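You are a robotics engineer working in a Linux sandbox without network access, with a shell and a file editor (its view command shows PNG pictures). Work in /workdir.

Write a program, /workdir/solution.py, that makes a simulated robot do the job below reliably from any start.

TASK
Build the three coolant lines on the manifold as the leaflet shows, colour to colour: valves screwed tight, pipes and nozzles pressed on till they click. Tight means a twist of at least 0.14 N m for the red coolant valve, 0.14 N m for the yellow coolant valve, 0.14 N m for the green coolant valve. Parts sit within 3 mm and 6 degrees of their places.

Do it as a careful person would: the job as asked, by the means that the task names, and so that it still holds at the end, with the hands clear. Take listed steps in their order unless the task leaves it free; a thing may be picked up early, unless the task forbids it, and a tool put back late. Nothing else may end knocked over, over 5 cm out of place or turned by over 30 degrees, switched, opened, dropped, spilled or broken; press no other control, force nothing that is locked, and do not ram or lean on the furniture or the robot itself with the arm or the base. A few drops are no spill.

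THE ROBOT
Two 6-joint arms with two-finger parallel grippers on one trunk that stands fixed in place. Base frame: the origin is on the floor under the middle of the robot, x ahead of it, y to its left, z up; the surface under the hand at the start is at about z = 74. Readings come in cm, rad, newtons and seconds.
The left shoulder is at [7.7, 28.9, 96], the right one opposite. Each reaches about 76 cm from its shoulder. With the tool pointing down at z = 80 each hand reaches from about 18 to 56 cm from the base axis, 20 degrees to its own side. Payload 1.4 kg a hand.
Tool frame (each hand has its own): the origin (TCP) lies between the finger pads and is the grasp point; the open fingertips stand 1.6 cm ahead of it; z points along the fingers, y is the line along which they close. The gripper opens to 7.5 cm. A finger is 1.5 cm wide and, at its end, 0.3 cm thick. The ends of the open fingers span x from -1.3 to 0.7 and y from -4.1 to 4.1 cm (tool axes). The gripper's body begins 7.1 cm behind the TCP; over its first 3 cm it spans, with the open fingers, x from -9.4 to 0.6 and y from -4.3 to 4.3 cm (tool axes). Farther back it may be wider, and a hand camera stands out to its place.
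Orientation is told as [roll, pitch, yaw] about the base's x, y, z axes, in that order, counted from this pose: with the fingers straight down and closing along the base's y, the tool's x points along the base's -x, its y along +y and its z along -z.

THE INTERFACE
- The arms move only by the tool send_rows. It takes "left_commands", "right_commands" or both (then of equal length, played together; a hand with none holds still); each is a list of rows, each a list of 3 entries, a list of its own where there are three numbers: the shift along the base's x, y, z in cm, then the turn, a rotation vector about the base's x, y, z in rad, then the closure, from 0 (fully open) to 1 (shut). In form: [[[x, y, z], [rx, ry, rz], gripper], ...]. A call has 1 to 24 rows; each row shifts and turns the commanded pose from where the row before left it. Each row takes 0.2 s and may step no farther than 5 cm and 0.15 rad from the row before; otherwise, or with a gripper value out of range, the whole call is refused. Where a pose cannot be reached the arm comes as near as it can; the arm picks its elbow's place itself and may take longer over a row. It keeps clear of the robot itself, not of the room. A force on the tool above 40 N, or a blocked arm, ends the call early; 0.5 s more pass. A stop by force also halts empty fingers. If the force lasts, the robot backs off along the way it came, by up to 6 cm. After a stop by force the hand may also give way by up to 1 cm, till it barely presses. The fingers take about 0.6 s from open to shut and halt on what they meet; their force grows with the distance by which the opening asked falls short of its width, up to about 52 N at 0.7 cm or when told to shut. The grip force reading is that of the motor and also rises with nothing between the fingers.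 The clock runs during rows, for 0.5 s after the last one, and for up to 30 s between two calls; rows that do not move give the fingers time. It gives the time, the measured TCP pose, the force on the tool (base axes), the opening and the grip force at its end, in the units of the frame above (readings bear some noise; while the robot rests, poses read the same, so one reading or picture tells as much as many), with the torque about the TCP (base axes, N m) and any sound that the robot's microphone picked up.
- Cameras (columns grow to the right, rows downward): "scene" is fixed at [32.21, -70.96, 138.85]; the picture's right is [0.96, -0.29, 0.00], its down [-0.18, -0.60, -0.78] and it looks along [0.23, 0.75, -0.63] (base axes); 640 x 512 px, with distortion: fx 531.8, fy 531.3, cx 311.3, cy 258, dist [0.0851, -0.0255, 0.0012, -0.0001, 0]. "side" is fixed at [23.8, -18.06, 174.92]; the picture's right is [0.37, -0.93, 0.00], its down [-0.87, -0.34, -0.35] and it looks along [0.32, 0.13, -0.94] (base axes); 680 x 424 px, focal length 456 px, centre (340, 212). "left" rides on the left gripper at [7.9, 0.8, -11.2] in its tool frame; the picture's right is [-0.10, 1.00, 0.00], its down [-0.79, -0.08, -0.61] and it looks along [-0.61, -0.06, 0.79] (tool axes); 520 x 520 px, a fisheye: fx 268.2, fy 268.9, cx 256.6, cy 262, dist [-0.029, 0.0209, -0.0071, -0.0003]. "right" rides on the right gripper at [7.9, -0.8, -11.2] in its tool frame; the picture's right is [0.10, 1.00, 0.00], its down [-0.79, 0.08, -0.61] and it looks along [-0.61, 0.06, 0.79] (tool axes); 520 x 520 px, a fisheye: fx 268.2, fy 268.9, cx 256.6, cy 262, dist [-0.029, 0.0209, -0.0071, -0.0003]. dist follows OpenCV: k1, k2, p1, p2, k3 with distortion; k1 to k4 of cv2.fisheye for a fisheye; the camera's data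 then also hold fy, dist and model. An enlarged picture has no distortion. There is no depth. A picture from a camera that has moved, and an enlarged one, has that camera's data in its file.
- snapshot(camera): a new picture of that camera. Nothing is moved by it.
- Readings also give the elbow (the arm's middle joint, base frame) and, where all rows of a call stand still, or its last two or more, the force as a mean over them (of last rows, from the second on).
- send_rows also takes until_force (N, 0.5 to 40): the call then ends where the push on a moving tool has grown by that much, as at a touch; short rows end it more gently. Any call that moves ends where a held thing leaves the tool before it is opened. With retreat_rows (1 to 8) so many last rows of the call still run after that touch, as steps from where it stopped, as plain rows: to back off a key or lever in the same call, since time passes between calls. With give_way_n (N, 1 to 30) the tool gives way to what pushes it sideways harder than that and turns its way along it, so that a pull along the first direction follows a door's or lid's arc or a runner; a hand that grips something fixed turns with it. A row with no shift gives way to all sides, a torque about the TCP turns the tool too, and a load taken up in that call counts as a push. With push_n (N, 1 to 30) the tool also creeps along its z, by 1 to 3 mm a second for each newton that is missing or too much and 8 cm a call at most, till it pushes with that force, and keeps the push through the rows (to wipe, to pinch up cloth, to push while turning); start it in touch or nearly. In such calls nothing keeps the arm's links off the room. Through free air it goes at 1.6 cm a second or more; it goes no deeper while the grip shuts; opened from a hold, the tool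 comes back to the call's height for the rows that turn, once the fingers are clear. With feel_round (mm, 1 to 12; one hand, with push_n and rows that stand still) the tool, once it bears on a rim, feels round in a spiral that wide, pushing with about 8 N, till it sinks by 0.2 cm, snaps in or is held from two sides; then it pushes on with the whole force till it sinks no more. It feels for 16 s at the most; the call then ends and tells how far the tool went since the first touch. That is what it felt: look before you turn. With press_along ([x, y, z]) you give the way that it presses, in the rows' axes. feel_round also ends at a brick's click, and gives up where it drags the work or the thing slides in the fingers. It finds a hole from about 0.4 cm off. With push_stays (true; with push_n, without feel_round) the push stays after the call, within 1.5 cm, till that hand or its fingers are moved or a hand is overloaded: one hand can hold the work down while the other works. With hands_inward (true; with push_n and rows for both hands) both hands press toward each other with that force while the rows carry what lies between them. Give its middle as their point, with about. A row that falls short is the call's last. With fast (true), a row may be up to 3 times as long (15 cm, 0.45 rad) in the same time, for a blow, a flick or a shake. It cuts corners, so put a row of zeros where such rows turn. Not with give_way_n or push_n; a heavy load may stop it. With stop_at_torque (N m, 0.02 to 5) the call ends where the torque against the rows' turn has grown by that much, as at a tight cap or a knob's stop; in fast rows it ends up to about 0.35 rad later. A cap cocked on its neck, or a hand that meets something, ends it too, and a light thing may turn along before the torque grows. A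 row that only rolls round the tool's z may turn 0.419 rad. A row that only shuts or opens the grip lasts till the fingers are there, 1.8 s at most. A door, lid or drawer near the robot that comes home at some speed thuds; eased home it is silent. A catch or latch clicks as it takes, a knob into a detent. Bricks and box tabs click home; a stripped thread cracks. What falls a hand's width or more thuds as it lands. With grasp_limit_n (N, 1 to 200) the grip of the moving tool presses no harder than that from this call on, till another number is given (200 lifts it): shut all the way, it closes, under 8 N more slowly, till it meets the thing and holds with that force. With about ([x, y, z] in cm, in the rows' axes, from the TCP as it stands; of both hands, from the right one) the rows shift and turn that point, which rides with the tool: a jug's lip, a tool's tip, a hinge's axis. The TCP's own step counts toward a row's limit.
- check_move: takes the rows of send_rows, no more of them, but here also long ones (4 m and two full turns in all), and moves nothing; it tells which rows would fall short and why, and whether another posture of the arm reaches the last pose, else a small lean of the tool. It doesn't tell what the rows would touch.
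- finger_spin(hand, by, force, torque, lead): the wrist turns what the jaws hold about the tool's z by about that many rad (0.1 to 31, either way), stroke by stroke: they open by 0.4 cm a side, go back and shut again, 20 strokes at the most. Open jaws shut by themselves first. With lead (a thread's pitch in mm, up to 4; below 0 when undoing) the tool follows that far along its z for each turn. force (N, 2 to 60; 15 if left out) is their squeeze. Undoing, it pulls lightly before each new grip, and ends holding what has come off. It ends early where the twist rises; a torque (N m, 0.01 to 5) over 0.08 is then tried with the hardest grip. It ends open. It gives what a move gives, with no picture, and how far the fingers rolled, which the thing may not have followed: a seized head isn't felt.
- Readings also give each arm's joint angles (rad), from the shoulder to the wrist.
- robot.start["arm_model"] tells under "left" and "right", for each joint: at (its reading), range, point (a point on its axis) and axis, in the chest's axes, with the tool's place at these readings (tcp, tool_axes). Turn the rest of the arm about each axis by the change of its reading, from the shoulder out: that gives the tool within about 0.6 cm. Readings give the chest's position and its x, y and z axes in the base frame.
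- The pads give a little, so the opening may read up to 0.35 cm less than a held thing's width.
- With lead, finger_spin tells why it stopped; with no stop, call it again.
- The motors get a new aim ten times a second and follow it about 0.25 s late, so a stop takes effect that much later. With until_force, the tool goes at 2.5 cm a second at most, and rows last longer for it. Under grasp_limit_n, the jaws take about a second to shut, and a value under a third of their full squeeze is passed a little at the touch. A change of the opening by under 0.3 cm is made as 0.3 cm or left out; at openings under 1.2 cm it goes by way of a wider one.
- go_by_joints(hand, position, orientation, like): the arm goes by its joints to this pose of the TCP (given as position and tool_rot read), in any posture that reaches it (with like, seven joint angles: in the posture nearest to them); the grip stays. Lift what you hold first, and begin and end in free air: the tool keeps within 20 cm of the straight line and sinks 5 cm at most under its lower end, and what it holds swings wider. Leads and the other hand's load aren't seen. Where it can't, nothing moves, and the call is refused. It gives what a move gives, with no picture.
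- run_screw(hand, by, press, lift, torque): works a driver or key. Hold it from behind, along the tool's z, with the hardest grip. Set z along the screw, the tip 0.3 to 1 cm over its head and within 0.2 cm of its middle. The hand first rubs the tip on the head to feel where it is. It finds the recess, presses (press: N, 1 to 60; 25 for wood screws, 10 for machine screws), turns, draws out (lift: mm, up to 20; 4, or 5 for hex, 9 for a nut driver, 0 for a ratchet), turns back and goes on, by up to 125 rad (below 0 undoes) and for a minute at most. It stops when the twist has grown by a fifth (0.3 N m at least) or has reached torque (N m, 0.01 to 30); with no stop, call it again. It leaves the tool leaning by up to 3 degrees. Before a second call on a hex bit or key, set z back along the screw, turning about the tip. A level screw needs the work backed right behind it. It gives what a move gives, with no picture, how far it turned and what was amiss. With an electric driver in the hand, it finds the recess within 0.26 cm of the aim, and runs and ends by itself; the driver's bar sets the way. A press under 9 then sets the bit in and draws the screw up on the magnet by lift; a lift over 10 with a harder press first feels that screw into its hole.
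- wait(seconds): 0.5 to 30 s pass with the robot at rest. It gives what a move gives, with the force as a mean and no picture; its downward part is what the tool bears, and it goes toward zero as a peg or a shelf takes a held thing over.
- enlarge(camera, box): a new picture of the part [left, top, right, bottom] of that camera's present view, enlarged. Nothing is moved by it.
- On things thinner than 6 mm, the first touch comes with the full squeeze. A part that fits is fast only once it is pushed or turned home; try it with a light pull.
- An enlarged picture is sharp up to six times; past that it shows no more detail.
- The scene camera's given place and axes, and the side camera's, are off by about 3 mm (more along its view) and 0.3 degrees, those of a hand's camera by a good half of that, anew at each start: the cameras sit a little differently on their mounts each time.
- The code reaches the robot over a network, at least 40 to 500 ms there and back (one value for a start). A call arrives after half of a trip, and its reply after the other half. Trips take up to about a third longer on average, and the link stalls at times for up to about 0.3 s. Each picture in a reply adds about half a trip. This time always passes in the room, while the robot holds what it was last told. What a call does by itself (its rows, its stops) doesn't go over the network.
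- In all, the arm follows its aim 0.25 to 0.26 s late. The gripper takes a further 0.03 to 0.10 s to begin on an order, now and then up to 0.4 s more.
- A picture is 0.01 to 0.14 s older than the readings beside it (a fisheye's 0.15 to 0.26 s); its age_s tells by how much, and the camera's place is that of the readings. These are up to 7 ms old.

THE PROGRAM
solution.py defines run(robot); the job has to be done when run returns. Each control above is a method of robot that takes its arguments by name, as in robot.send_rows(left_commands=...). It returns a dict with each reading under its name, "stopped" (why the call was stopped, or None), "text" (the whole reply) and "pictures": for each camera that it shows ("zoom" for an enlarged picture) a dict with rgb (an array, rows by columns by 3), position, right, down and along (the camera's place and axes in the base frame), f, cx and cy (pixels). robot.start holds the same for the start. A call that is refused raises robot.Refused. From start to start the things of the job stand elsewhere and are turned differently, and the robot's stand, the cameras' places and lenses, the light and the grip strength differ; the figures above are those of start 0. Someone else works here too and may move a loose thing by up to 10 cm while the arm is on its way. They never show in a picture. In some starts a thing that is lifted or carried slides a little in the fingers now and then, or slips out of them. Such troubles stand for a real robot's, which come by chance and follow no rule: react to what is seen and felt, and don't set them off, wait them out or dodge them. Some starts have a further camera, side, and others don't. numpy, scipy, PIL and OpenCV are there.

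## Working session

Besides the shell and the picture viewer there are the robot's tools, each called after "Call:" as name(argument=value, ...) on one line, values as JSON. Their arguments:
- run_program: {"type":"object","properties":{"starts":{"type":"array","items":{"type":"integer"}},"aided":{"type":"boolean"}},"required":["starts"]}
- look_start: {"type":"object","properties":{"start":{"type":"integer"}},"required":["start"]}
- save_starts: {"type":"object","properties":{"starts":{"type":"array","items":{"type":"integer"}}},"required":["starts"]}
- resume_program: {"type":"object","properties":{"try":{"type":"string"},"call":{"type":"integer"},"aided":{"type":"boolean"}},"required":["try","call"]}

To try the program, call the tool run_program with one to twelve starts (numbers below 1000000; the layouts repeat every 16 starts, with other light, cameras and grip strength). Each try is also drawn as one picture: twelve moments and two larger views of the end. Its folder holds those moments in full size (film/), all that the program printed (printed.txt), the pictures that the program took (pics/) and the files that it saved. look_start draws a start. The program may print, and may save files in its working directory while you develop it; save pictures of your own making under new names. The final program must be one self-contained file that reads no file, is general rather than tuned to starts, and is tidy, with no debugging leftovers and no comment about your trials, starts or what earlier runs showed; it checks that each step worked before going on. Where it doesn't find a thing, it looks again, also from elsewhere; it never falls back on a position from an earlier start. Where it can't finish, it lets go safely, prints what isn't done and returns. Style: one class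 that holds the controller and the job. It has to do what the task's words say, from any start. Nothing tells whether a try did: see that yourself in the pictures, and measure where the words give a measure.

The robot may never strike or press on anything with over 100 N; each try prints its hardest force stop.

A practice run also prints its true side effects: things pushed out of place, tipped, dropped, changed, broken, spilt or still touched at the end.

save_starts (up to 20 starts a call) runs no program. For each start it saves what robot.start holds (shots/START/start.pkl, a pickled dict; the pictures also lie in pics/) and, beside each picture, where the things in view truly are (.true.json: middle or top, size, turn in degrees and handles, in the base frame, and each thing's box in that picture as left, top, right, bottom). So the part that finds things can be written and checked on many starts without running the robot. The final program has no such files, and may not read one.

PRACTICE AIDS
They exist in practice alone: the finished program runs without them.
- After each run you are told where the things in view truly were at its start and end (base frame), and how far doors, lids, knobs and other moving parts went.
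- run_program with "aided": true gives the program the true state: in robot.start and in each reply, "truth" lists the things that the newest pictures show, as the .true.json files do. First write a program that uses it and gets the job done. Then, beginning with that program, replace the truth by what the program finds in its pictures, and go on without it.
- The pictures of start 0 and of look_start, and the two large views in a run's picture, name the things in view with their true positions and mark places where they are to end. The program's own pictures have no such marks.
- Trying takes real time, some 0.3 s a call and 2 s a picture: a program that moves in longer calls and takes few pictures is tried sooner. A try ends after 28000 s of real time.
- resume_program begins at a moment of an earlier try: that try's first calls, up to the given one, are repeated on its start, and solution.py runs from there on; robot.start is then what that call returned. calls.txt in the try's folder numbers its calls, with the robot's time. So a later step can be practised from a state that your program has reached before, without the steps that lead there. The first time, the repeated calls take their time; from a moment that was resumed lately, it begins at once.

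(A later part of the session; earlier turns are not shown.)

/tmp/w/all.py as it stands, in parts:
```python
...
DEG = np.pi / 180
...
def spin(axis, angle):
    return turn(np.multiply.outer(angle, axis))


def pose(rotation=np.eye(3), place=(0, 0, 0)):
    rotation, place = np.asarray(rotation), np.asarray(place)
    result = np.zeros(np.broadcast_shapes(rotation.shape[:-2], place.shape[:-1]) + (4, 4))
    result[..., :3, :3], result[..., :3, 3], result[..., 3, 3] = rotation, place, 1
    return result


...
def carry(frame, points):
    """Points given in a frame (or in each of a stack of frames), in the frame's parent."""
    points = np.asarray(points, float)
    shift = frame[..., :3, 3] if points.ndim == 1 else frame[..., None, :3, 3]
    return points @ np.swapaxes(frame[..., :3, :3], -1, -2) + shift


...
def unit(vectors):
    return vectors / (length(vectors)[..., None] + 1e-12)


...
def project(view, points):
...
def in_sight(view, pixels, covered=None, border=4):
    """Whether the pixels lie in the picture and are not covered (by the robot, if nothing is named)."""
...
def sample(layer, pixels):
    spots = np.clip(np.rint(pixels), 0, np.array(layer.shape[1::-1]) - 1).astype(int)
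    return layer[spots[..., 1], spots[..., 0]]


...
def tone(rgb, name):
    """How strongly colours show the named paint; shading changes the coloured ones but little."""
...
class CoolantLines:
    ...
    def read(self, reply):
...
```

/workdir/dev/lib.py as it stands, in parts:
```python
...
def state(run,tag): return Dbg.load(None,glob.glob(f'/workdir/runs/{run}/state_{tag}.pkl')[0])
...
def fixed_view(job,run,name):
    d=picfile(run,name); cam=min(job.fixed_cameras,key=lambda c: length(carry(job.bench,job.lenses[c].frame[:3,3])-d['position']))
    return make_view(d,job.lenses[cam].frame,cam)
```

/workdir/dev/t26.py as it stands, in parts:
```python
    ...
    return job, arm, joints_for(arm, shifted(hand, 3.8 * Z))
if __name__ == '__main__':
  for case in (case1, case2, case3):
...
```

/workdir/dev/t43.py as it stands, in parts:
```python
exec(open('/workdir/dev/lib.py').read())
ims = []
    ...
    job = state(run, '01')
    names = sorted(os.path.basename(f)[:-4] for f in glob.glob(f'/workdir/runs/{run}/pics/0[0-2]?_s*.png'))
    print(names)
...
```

View /workdir/dev/a.png

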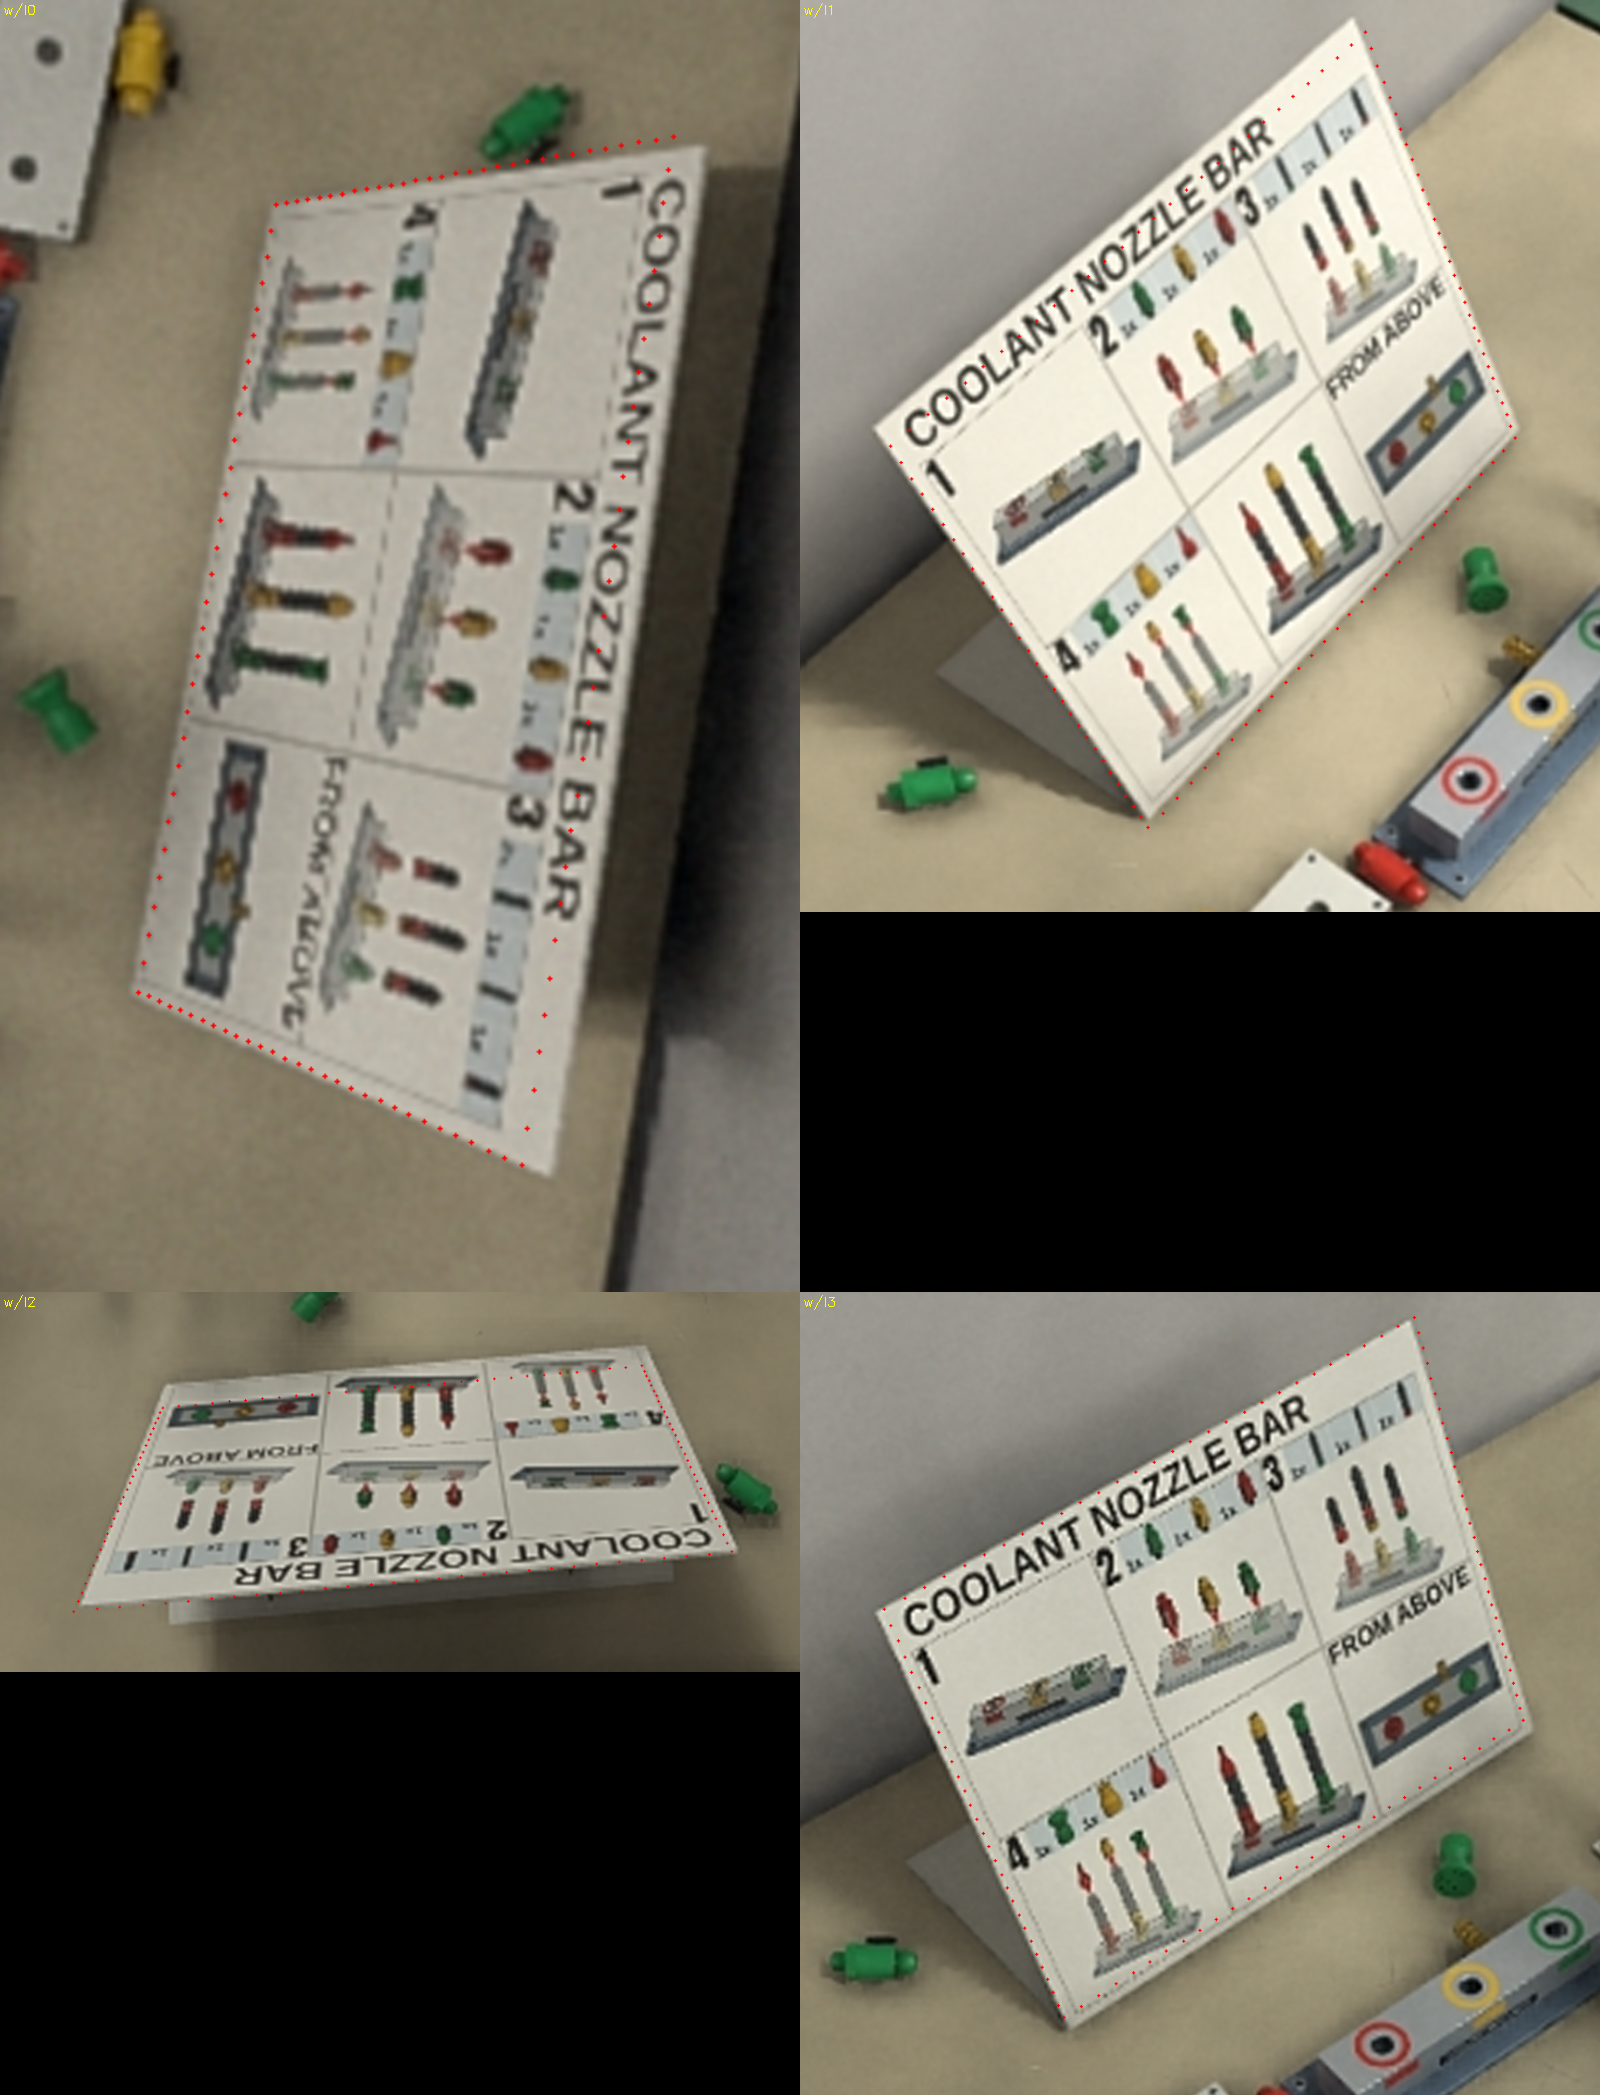

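```bash
cd /workdir/dev; cat > t44.py <<'E'
exec(open('/workdir/dev/lib.py').read())
from scipy.optimize import minimize
runs = sorted(os.path.basename(os.path.dirname(f)) for f in glob.glob('/workdir/runs/0[56][58]_*/state_01.pkl'))
def views_of(run):
    job = state(run, '01')
    names = sorted(os.path.basename(f)[:-4] for f in glob.glob(f'/workdir/runs/{run}/pics/0[0-2]?_s*.png'))
    return job, [fixed_view(job, run, [x for x in names if c in x][2]) for c in job.fixed_cameras]
if __name__ == '__main__':
  for run in runs:
    job, views = views_of(run)
    layers = [cv2.GaussianBlur(tone(v.image, 'white'), (0, 0), 0.8) for v in views]
    def score(q, d):
        x, y, yaw, tx, tz, hw = q
        L = np.array([[0, -hw, 0.2], [0, hw, 0.2], [tx, hw, tz], [tx, -hw, tz]]); ends = np.roll(L, -1, 0)
        border = np.vstack([np.linspace(a, b, 30)[1:-1] for a, b in zip(L, ends)]); inward = np.repeat(unit(np.roll(ends - L, -1, axis=0)), 28, axis=0)
        F = pose(spin(Z, yaw * DEG), [x, y, 0]); s = 0
        for v, l in zip(views, layers):
            i, o = (project(v, carry(F, border + side * inward)) for side in (d, -d))
            s += np.sum(np.clip(sample(l, i) - sample(l, o), -0.05, 0.4) * in_sight(v, i) * in_sight(v, o))
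        return -s
    y0 = np.arctan2(job.leaflet[1,0], job.leaflet[0,0]) / DEG; best = None
    for dx in (0, -1.6):
        q = np.r_[job.leaflet[0, 3] + dx, job.leaflet[1, 3], y0, 15.1, 26.3, 21]
        for d in (0.6, 0.3, 0.15): r = minimize(score, q, args=(d,), method='Powell', options=dict(direc=np.eye(6) * 0.2, xtol=0.02), bounds=None) if 0 else minimize(score, q, args=(d,), method='Nelder-Mead', options=dict(initial_simplex=np.vstack([q, q + 0.3 * np.eye(6)]), xatol=0.01, fatol=0.01)); q = r.x
        if best is None or r.fun < best.fun: best = r
    print(run, len(views), 'old', job.leaflet[:2, 3], round(y0, 1), 'new', best.x, round(best.fun, 1), flush=True)
E
python3 t44.py
```

```text
055_start209 2 old [20.5 -2. ] -1.3 new [20.56 -2.26 -1.11 15.01 26.61 21.14] -33.0
055_start210 2 old [17.75  7.75] 3.8 new [17.13  7.91  3.8  14.5  26.93 21.03] -40.5
055_start211 2 old [16.5   0.25] 0.6 new [16.45 -0.15  1.24 14.94 26.64 21.09] -28.7
055_start212 2 old [19.25 -8.  ] -1.9 new [19.16 -8.53 -1.42 15.09 26.63 21.17] -27.3
055_start214 2 old [17.5 -4.5] 9.6 new [17.75 -4.35  9.53 14.6  26.81 21.06] -43.3
055_start215 2 old [16.75 -1.75] -0.6 new [16.83 -1.81 -0.7  14.58 26.92 21.07] -42.6
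055_start217 2 old [17.25 -9.75] 3.3 new [17.41 -9.48  2.91 14.3  27.23 21.01] -39.7
055_start218 2 old [19.25  7.  ] 3.2 new [19.37  7.08  3.15 12.93 24.98 20.97] -35.9
055_start220 2 old [20.75 -8.25] 3.2 new [20.97 -7.98  3.58 14.54 27.02 21.08] -43.7
055_start221 2 old [20. -1.] 2.6 new [18.31 -0.39  2.87 15.23 26.42 21.13] -35.9
055_start222 2 old [ 20.25 -10.5 ] 0.6 new [ 20.22 -10.7    0.9   14.71  26.9   21.13] -33.9
055_start223 2 old [16.25 -0.5 ] -5.8 new [16.33 -0.47 -5.61 14.4  27.02 21.  ] -41.2
068_start243 2 old [16.5   0.25] 1.3 new [16.57 -0.03  1.24 14.77 26.86 21.11] -32.5
068_start259 2 old [18.  -0.5] 1.2 new [16.54 -0.18  1.33 14.99 26.48 21.17] -36.3
068_start263 2 old [18.25 -1.75] -1.2 new [16.56 -1.79 -0.78 15.2  26.7  21.05] -31.2
068_start291 2 old [18.   -0.25] -0.6 new [16.46 -0.14  0.97 14.96 26.66 21.15] -35.5
068_start307 2 old [18.25 -1.  ] 0.6 new [16.57 -0.21  0.98 15.12 26.48 21.07] -26.6
068_start323 2 old [18.   -0.25] 0.0 new [16.61 -0.16  0.86 14.91 26.58 21.19] -34.5
```

```bash
cd /workdir; ls; ls dev; wc -l dev/src/*.py; grep -n "LEAFLET" dev/src/*.py
```

```text
dev
pics
runs
shots
solution.py
start0
a.png
b.pkl
b.png
bundle.py
cam.py
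dbg.py
e1.py
e2.py
e3.py
ed.py
err.py
exp.py
fits.pkl
fix.py
good_037.py
hv.py
kin.py
lg.sh
lib.py
m0.png
m1.png
m2.png
m3.png
mk.sh
mo.py
mont.py
o.py
solution_063.py
src
src_037
src_046
src_049
src_055
src_059
src_063
src_old
t1.py
t10.py
t11.py
t12.py
t13.py
t14.py
t15.py
t16.py
t17.py
t18.py
t19.py
t2.py
t20.py
t21.py
t22.py
t23.py
t24.py
t25.py
t26.py
t27.py
t28.py
t29.py
t3.py
t30.py
t31.py
t32.py
t33.py
t34.py
t35.py
t36.py
t37.py
t38.py
t39.py
t4.py
t40.py
t41.py
t42.py
t43.py
t44.py
t5.py
t6.py
t7.py
t8.py
t9.py
tail.py
vat.py
x1.py
x10.py
x11.py
x12.py
x13.py
x2.py
x20.py
x21.py
x22.py
x23.py
x24.py
x25.py
x26.py
x27.py
x28.py
x29.py
x3.py
x30.py
x31.py
x32.py
x33.py
x34.py
x35.py
x36.py
x37.py
x38.py
x39.py
x4.py
x40.py
x41.py
x42.py
x43.py
x5.py
x6.py
x7.py
x8.py
x9.py
xc.py
   122 dev/src/a_geo.py
   115 dev/src/b_models.py
   498 dev/src/c_vision.py
   226 dev/src/d_arm.py
   106 dev/src/e_grips.py
   518 dev/src/f_job.py
   645 dev/src/g_job.py
  2230 total
dev/src/b_models.py:17:LEAFLET = np.array([[0, -21, 0], [0, 21, 0], [13.5, 21, 26.5], [13.5, -21, 26.5]])
dev/src/b_models.py:18:LEAFLET_DEPTH = 19.3
dev/src/c_vision.py:145:    side = LEAFLET[3] - LEAFLET[0]
dev/src/c_vision.py:146:    board = inverse(view.leaflet @ pose(aligning(Z, unit(side)), LEAFLET[0]))
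dev/src/c_vision.py:148:                      (0, -0.3, 0), (0.5, 2 * LEAFLET[1, 1] + 0.3, length(side)))
dev/src/c_vision.py:358:    ends = np.roll(LEAFLET, -1, axis=0)
dev/src/c_vision.py:359:    border = np.vstack([np.linspace(a, b, 14)[1:-1] for a, b in zip(LEAFLET, ends)])
dev/src/c_vision.py:360:    inward = np.repeat(unit(np.roll(ends - LEAFLET, -1, axis=0)), 12, axis=0)
dev/src/d_arm.py:188:    face = unit(LEAFLET[3] - LEAFLET[0])
dev/src/d_arm.py:189:    return np.max([z * face[0] - x * face[2], np.abs(y) - LEAFLET[1, 1], z - LEAFLET[2, 2],
dev/src/d_arm.py:190:                   x - LEAFLET_DEPTH], axis=0) - 0.5
dev/src/f_job.py:164:            box = carry(self.leaflet, corners(LEAFLET[0], [LEAFLET_DEPTH, *LEAFLET[2, 1:]]))
dev/src/f_job.py:264:            face = [np.linspace(a + 0.05 * (b - a), b, 12) for a, b in zip(np.linspace(*LEAFLET[:2], 12),
dev/src/f_job.py:265:                                                                           np.linspace(*LEAFLET[:1:-1], 12))]
```

```bash
cd /workdir/dev; cat mk.sh; cat tail.py; cat x43.py; cat t44.py; cat lib.py
```

```text
#!/bin/bash
# builds solution.py from src plus the given dev files (none: the production program)
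cd /workdir/dev; if [ $# = 0 ]; then cat src/*.py tail.py > ../solution.py; else cat src/*.py dbg.py "$@" > ../solution.py; fi; python3 -m py_compile ../solution.py; rm -rf ../__pycache__


def run(robot):
    CoolantLines(robot).build()
@guarded
def run(robot):
    job = Dbg(robot); job.prepare(); log('leaflet', job.leaflet[:3, 3], np.arctan2(job.leaflet[1,0], job.leaflet[0,0])/DEG)
    part = max(job.known_parts(), key=job.remoteness)
    for k in range(4):
        if not part.handy: job.attempt(job.handy_pick, part)
    job.clear_hands()
exec(open('/workdir/dev/lib.py').read())
from scipy.optimize import minimize
runs = sorted(os.path.basename(os.path.dirname(f)) for f in glob.glob('/workdir/runs/0[56][58]_*/state_01.pkl'))
def views_of(run):
    job = state(run, '01')
    names = sorted(os.path.basename(f)[:-4] for f in glob.glob(f'/workdir/runs/{run}/pics/0[0-2]?_s*.png'))
    return job, [fixed_view(job, run, [x for x in names if c in x][2]) for c in job.fixed_cameras]
if __name__ == '__main__':
  for run in runs:
    job, views = views_of(run)
    layers = [cv2.GaussianBlur(tone(v.image, 'white'), (0, 0), 0.8) for v in views]
    def score(q, d):
        x, y, yaw, tx, tz, hw = q
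        L = np.array([[0, -hw, 0.2], [0, hw, 0.2], [tx, hw, tz], [tx, -hw, tz]]); ends = np.roll(L, -1, 0)
        border = np.vstack([np.linspace(a, b, 30)[1:-1] for a, b in zip(L, ends)]); inward = np.repeat(unit(np.roll(ends - L, -1, axis=0)), 28, axis=0)
        F = pose(spin(Z, yaw * DEG), [x, y, 0]); s = 0
        for v, l in zip(views, layers):
            i, o = (project(v, carry(F, border + side * inward)) for side in (d, -d))
            s += np.sum(np.clip(sample(l, i) - sample(l, o), -0.05, 0.4) * in_sight(v, i) * in_sight(v, o))
        return -s
    y0 = np.arctan2(job.leaflet[1,0], job.leaflet[0,0]) / DEG; best = None
    for dx in (0, -1.6):
        q = np.r_[job.leaflet[0, 3] + dx, job.leaflet[1, 3], y0, 15.1, 26.3, 21]
        for d in (0.6, 0.3, 0.15): r = minimize(score, q, args=(d,), method='Powell', options=dict(direc=np.eye(6) * 0.2, xtol=0.02), bounds=None) if 0 else minimize(score, q, args=(d,), method='Nelder-Mead', options=dict(initial_simplex=np.vstack([q, q + 0.3 * np.eye(6)]), xatol=0.01, fatol=0.01)); q = r.x
        if best is None or r.fun < best.fun: best = r
    print(run, len(views), 'old', job.leaflet[:2, 3], round(y0, 1), 'new', best.x, round(best.fun, 1), flush=True)
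import glob,pickle,json,sys,time,os
os.makedirs('/tmp/w',exist_ok=True); _src=''.join(open(f).read() for f in sorted(glob.glob('/workdir/dev/src/*.py'))); open('/tmp/w/all.py','w').write(_src); exec(compile(_src,'/tmp/w/all.py','exec'))
os.makedirs('/tmp/w',exist_ok=True); _cwd=os.getcwd(); os.chdir('/tmp/w'); exec(compile(open('/workdir/dev/dbg.py').read(),'dbg','exec')); LOG=sys.stdout
def truth(s):
    T={}
    for f in glob.glob(f'/workdir/shots/{s%16}/pics/*.true.json'):
        for t in json.load(open(f))['things']:
            n=t['name'].split(); key=({'short':'red','long':'yellow','medium':'green'}.get(n[0],n[0]),n[-1]); T[key]=t
    return T
def true_bench(s):
    t=truth(s)['yellow','pipe']; R=spin(Z,(t['yaw']+90)*DEG); return pose(R,np.r_[t['centre'][:2],74]-R@[2.5,-19.9,0])
def state(run,tag): return Dbg.load(None,glob.glob(f'/workdir/runs/{run}/state_{tag}.pkl')[0])
def picfile(run,name):
    d=json.load(open(f'/workdir/runs/{run}/pics/{name}.json')); d['rgb']=cv2.imread(f'/workdir/runs/{run}/pics/{name}.png')[:,:,::-1].copy(); return d
def fixed_view(job,run,name):
    d=picfile(run,name); cam=min(job.fixed_cameras,key=lambda c: length(carry(job.bench,job.lenses[c].frame[:3,3])-d['position']))
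    return make_view(d,job.lenses[cam].frame,cam)
```

```bash
cd /workdir/dev; cat src/a_geo.py src/b_models.py
```

```text
"""Builds the three coolant lines on the manifold: valves first, then pipes, then nozzles.

Lengths are in cm. Poses are 4x4 matrices in the bench frame: its origin lies on the table under
the middle port, x points to the leaflet, y to the red port and z up. A part's own z runs from its
foot (thread or socket) to its top. A twist is a shift followed by a rotation vector.
"""
from contextlib import contextmanager, suppress
from functools import partial
from itertools import product
from types import SimpleNamespace as Record

import cv2
import numpy as np
from scipy.linalg import block_diag
from scipy.ndimage import distance_transform_edt, gaussian_filter1d
from scipy.spatial.distance import cdist
from scipy.spatial.transform import Rotation

X, Y, Z = np.eye(3)
DEG = np.pi / 180


# ---------------------------------------------------------------- poses

def turn(vector):
    vector = np.array(vector, float)
    return Rotation.from_rotvec(vector.reshape(-1, 3)).as_matrix().reshape(vector.shape + (3,))


def spin(axis, angle):
    return turn(np.multiply.outer(angle, axis))


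def pose(rotation=np.eye(3), place=(0, 0, 0)):
    rotation, place = np.asarray(rotation), np.asarray(place)
    result = np.zeros(np.broadcast_shapes(rotation.shape[:-2], place.shape[:-1]) + (4, 4))
    result[..., :3, :3], result[..., :3, 3], result[..., 3, 3] = rotation, place, 1
    return result


def inverse(frame):
    return np.linalg.inv(frame)


def carry(frame, points):
    """Points given in a frame (or in each of a stack of frames), in the frame's parent."""
    points = np.asarray(points, float)
    shift = frame[..., :3, 3] if points.ndim == 1 else frame[..., None, :3, 3]
    return points @ np.swapaxes(frame[..., :3, :3], -1, -2) + shift


def moved(frame, twist, pivot=None):
    """The frame turned about the pivot (its own origin if none is given) and shifted."""
    rotation, place = turn(twist[..., 3:]), frame[..., :3, 3]
    if pivot is not None:
        place = pivot + (rotation @ (place - pivot)[..., None])[..., 0]
    return pose(rotation @ frame[..., :3, :3], place + twist[..., :3])


def shifted(frame, shift):
    return pose(frame[..., :3, :3], frame[..., :3, 3] + shift)


def twist_between(start, end):
    rotation = Rotation.from_matrix(end[:3, :3] @ start[:3, :3].T)
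    return np.r_[end[:3, 3] - start[:3, 3], rotation.as_rotvec()]


def length(vectors):
    return np.linalg.norm(vectors, axis=-1)


def unit(vectors):
    return vectors / (length(vectors)[..., None] + 1e-12)


def angle_between(a, b):
    return np.arctan2(length(np.cross(a, b)), np.sum(a * b, -1))


def aligning(a, b):
    """The least rotation that takes direction a to direction b."""
    return turn(unit(np.cross(a, b)) * angle_between(a, b)[..., None])


def wrapped(angle):
    return (angle + np.pi) % (2 * np.pi) - np.pi


def circle(radius, height=0.0, count=32):
    angles = np.arange(count) * 2 * np.pi / count + np.pi / 2
    return np.c_[radius * np.cos(angles), radius * np.sin(angles), np.full(count, height)]


def corners(low, high):
    return np.array(list(product(*zip(low, high))), float)


def box_distance(points, low, high):
    beyond = np.maximum(np.subtract(low, points), points - high)
    return length(np.maximum(beyond, 0)) + np.minimum(beyond.max(-1), 0)


def among(thing, things):
    return int(any(thing is other for other in things))


def cheapest(plans):
    return min(filter(None, plans), key=lambda plan: plan.cost, default=None)


def longest_run(flags):
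    """The indices of the longest unbroken run of true flags round a circle."""
    twice = np.tile(flags, 2)
    runs = np.split(np.arange(len(twice)), np.flatnonzero(np.diff(twice)) + 1)
    return max((run for run in runs if twice[run[0]]), key=len, default=np.zeros(0, int))[:len(flags)] % len(flags)


def ensure(condition, trouble):
    if not condition:
        raise RuntimeError(trouble)


# ---------------------------------------------------------------- the things' shapes

TABLE_HEIGHT = 74.0
TABLE = ((-36, -61, -5), (42.5, 61, 0))
PORT_HEIGHT = 4.2
PORTS = {'red': np.array([0, 7.5, PORT_HEIGHT]), 'yellow': np.array([0, 0, PORT_HEIGHT]),
         'green': np.array([0, -7.5, PORT_HEIGHT])}
BAR = ((-2, -11.25, 0), (2, 11.25, PORT_HEIGHT))
PLATE = ((-3.75, -13, 0), (3.75, 13, 0.7))
BARB = ((2, -4.5, 1.4), (5.2, -2.3, 3.5))
VALVE_RACK = ((-0.85, 16.55, 0), (5.85, 36.45, 1.7))
PIPE_RACK = ((-0.85, -36.45, 0), (5.85, -16.55, 0.7))
RACK_HOLES = [np.array([2.5, y, 1.7]) for y in (19.9, 26.5, 33.1)]
RACK_PEGS = [np.array([2.5, y, 0.7]) for y in (-19.9, -26.5, -33.1)]
FIXTURES = [BAR, PLATE, BARB, VALVE_RACK, PIPE_RACK]
LEAFLET = np.array([[0, -21, 0], [0, 21, 0], [13.5, 21, 26.5], [13.5, -21, 26.5]])
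LEAFLET_DEPTH = 19.3
KINDS = ('valve', 'pipe', 'nozzle')
THREAD_LENGTH = 1.1
THREAD_LEFT = 0.4
SOCKET_DEPTH = 1.3
BALL_CENTRE = 0.65
TWIST = 0.26
PUSHES = (18, 23, 28)
SWEEP_OPENING = 5.8
MAP_STEP = 0.04
LEVER = ((-0.2, 1.52, 2.0), (0.2, 2.05, 3.95))


def part_shape(pieces, extras=(), height=1.2, slope=0.0):
    """A part made of convex turned pieces, each a paint and a list of (height, radius). It lies
    with its middle at this height and its axis at this slope. Its map gives the distance from it
    by height and radius."""
    solids = [(paint, np.vstack([circle(r, z) for z, r in outline])) for paint, outline in pieces]
    profile = np.array([point for _, outline in pieces for point in outline])
    z, r = np.mgrid[-4:profile[-1, 0] + 4:MAP_STEP, 0:6:MAP_STEP]
    inside = np.zeros(z.shape, bool)
    for _, outline in pieces:
        inside |= r <= np.interp(z, *np.transpose(outline), left=-1, right=-1)
    distances = (distance_transform_edt(~inside) - distance_transform_edt(inside)) * MAP_STEP
    heights = np.linspace(0.4, profile[-1, 0] - 0.4, int(profile[-1, 0] / 0.7))
    radii = np.interp(heights, z[:, 0], (inside * r).max(1))
    return Record(solids=solids + list(extras), length=profile[-1, 0], height=height, slope=slope,
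                  map=distances, heights=heights, radii=radii)


def ball(top):
    return [(top - drop, np.sqrt(0.82 ** 2 - (drop - 0.65) ** 2))
            for drop in (1.3, 1.1, 0.85, 0.65, 0.45, 0.2, 0)]


def valve_shape():
    pieces = [('own', [(0, 0.55), (0.1, 0.62), (1.1, 0.62)]),
              ('own', [(1.1, 1.18), (4.1, 1.18), (4.25, 1.06)]), ('own', ball(5.6))]
    hexagon = np.vstack([circle(1.385, z, 6) for z in (1.1, 1.8)])
    stem = circle(0.45, 0, 12)[:, [0, 2, 1]] + [0, 0, 2.95]
    return part_shape(pieces, [('own', hexagon), ('black', corners(*LEVER)),
                               ('black', np.vstack([stem + Y, stem + 1.5 * Y]))])


def pipe_shape(beads):
    pieces = [('own', [(0, 1.2), (1.4, 1.2)]), ('grey', [(1.4, 1.2), (2.35, 0.72)])]
    for z in 2.0 * np.arange(1, beads + 1):
        pieces.append(('grey', [(z + 0.35, 1.19), (z + 1.35, 1.19), (z + 2.35, 0.68)]))
    z = 2.0 * beads + 2
    return part_shape(pieces + [('grey', [(z + 0.35, 1.19), (z + 1.35, 1.19)]), ('grey', ball(z + 2.7))])


def nozzle_shape(waist, tip, height, slope):
    return part_shape([('own', [(0, 1.2), (1.43, 1.2), waist]), ('own', [waist] + tip)], (), height, slope)


# In the order of mounting: the lowest first, so that none stands in the hand's way to the next.
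SHAPES = {
    ('red', 'valve'): valve_shape(),
    ('green', 'valve'): valve_shape(),
    ('yellow', 'valve'): valve_shape(),
    ('red', 'pipe'): pipe_shape(2),
    ('green', 'pipe'): pipe_shape(3),
    ('yellow', 'pipe'): pipe_shape(4),
    ('red', 'nozzle'): nozzle_shape((2.7, 0.55), [(5.0, 0.28)], 0.9, -14 * DEG),
    ('green', 'nozzle'): nozzle_shape((2.1, 0.86), [(3.45, 1.5), (3.8, 1.5)], 1.4, 5 * DEG),
    ('yellow', 'nozzle'): nozzle_shape((2.25, 0.9), [(3.4, 0.75)], 1.1, -12 * DEG),
}


def fixture_edges():
    """Points on the edges of the manifold and the racks, with what lies on their inner side."""
    edges = []

    def add(points, inward, face, tone, rim=False):
        for point, way in zip(points, np.broadcast_to(inward, points.shape)):
            edges.append((point, way, face, tone, rim))

    def rectangle(middle, u, v, tone, step, rim):
        for along, out in ((u, v), (u, -v), (v, u), (v, -u)):
            spots = np.linspace(-0.85, 0.85, max(2, round(2 * length(along) / step)))
            add(middle + out + np.outer(spots, along), -unit(out), unit(np.cross(u, v)), tone, rim)

    for colour, port in PORTS.items():
        add(port + circle(1.28, 0, 24), circle(1, 0, 24), Z, colour)
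        add(port + circle(1.78, 0, 24), -circle(1, 0, 24), Z, colour)
        rectangle(np.array([-2, port[1], 3.17]), 0.5 * Z, 1.4 * Y, colour, 0.5, False)
    for (low, high), tone in ((PLATE, 'blue'), (BAR, 'blue'), (VALVE_RACK, 'white'), (PIPE_RACK, 'white')):
        half = np.subtract(high, low) / 2
        rectangle(np.array(high) - half * [1, 1, 0], half[0] * X, half[1] * Y, tone, 1.2, True)
    for hole in RACK_HOLES:
        add(hole + circle(0.72, 0, 12), -circle(1, 0, 12), Z, 'grey')
    points, inward, faces, tones, rims = map(np.array, zip(*edges))
    return Record(points=points, inward=inward, faces=faces, tones=tones, rims=rims, holder=None)


FIXED = fixture_edges()
```

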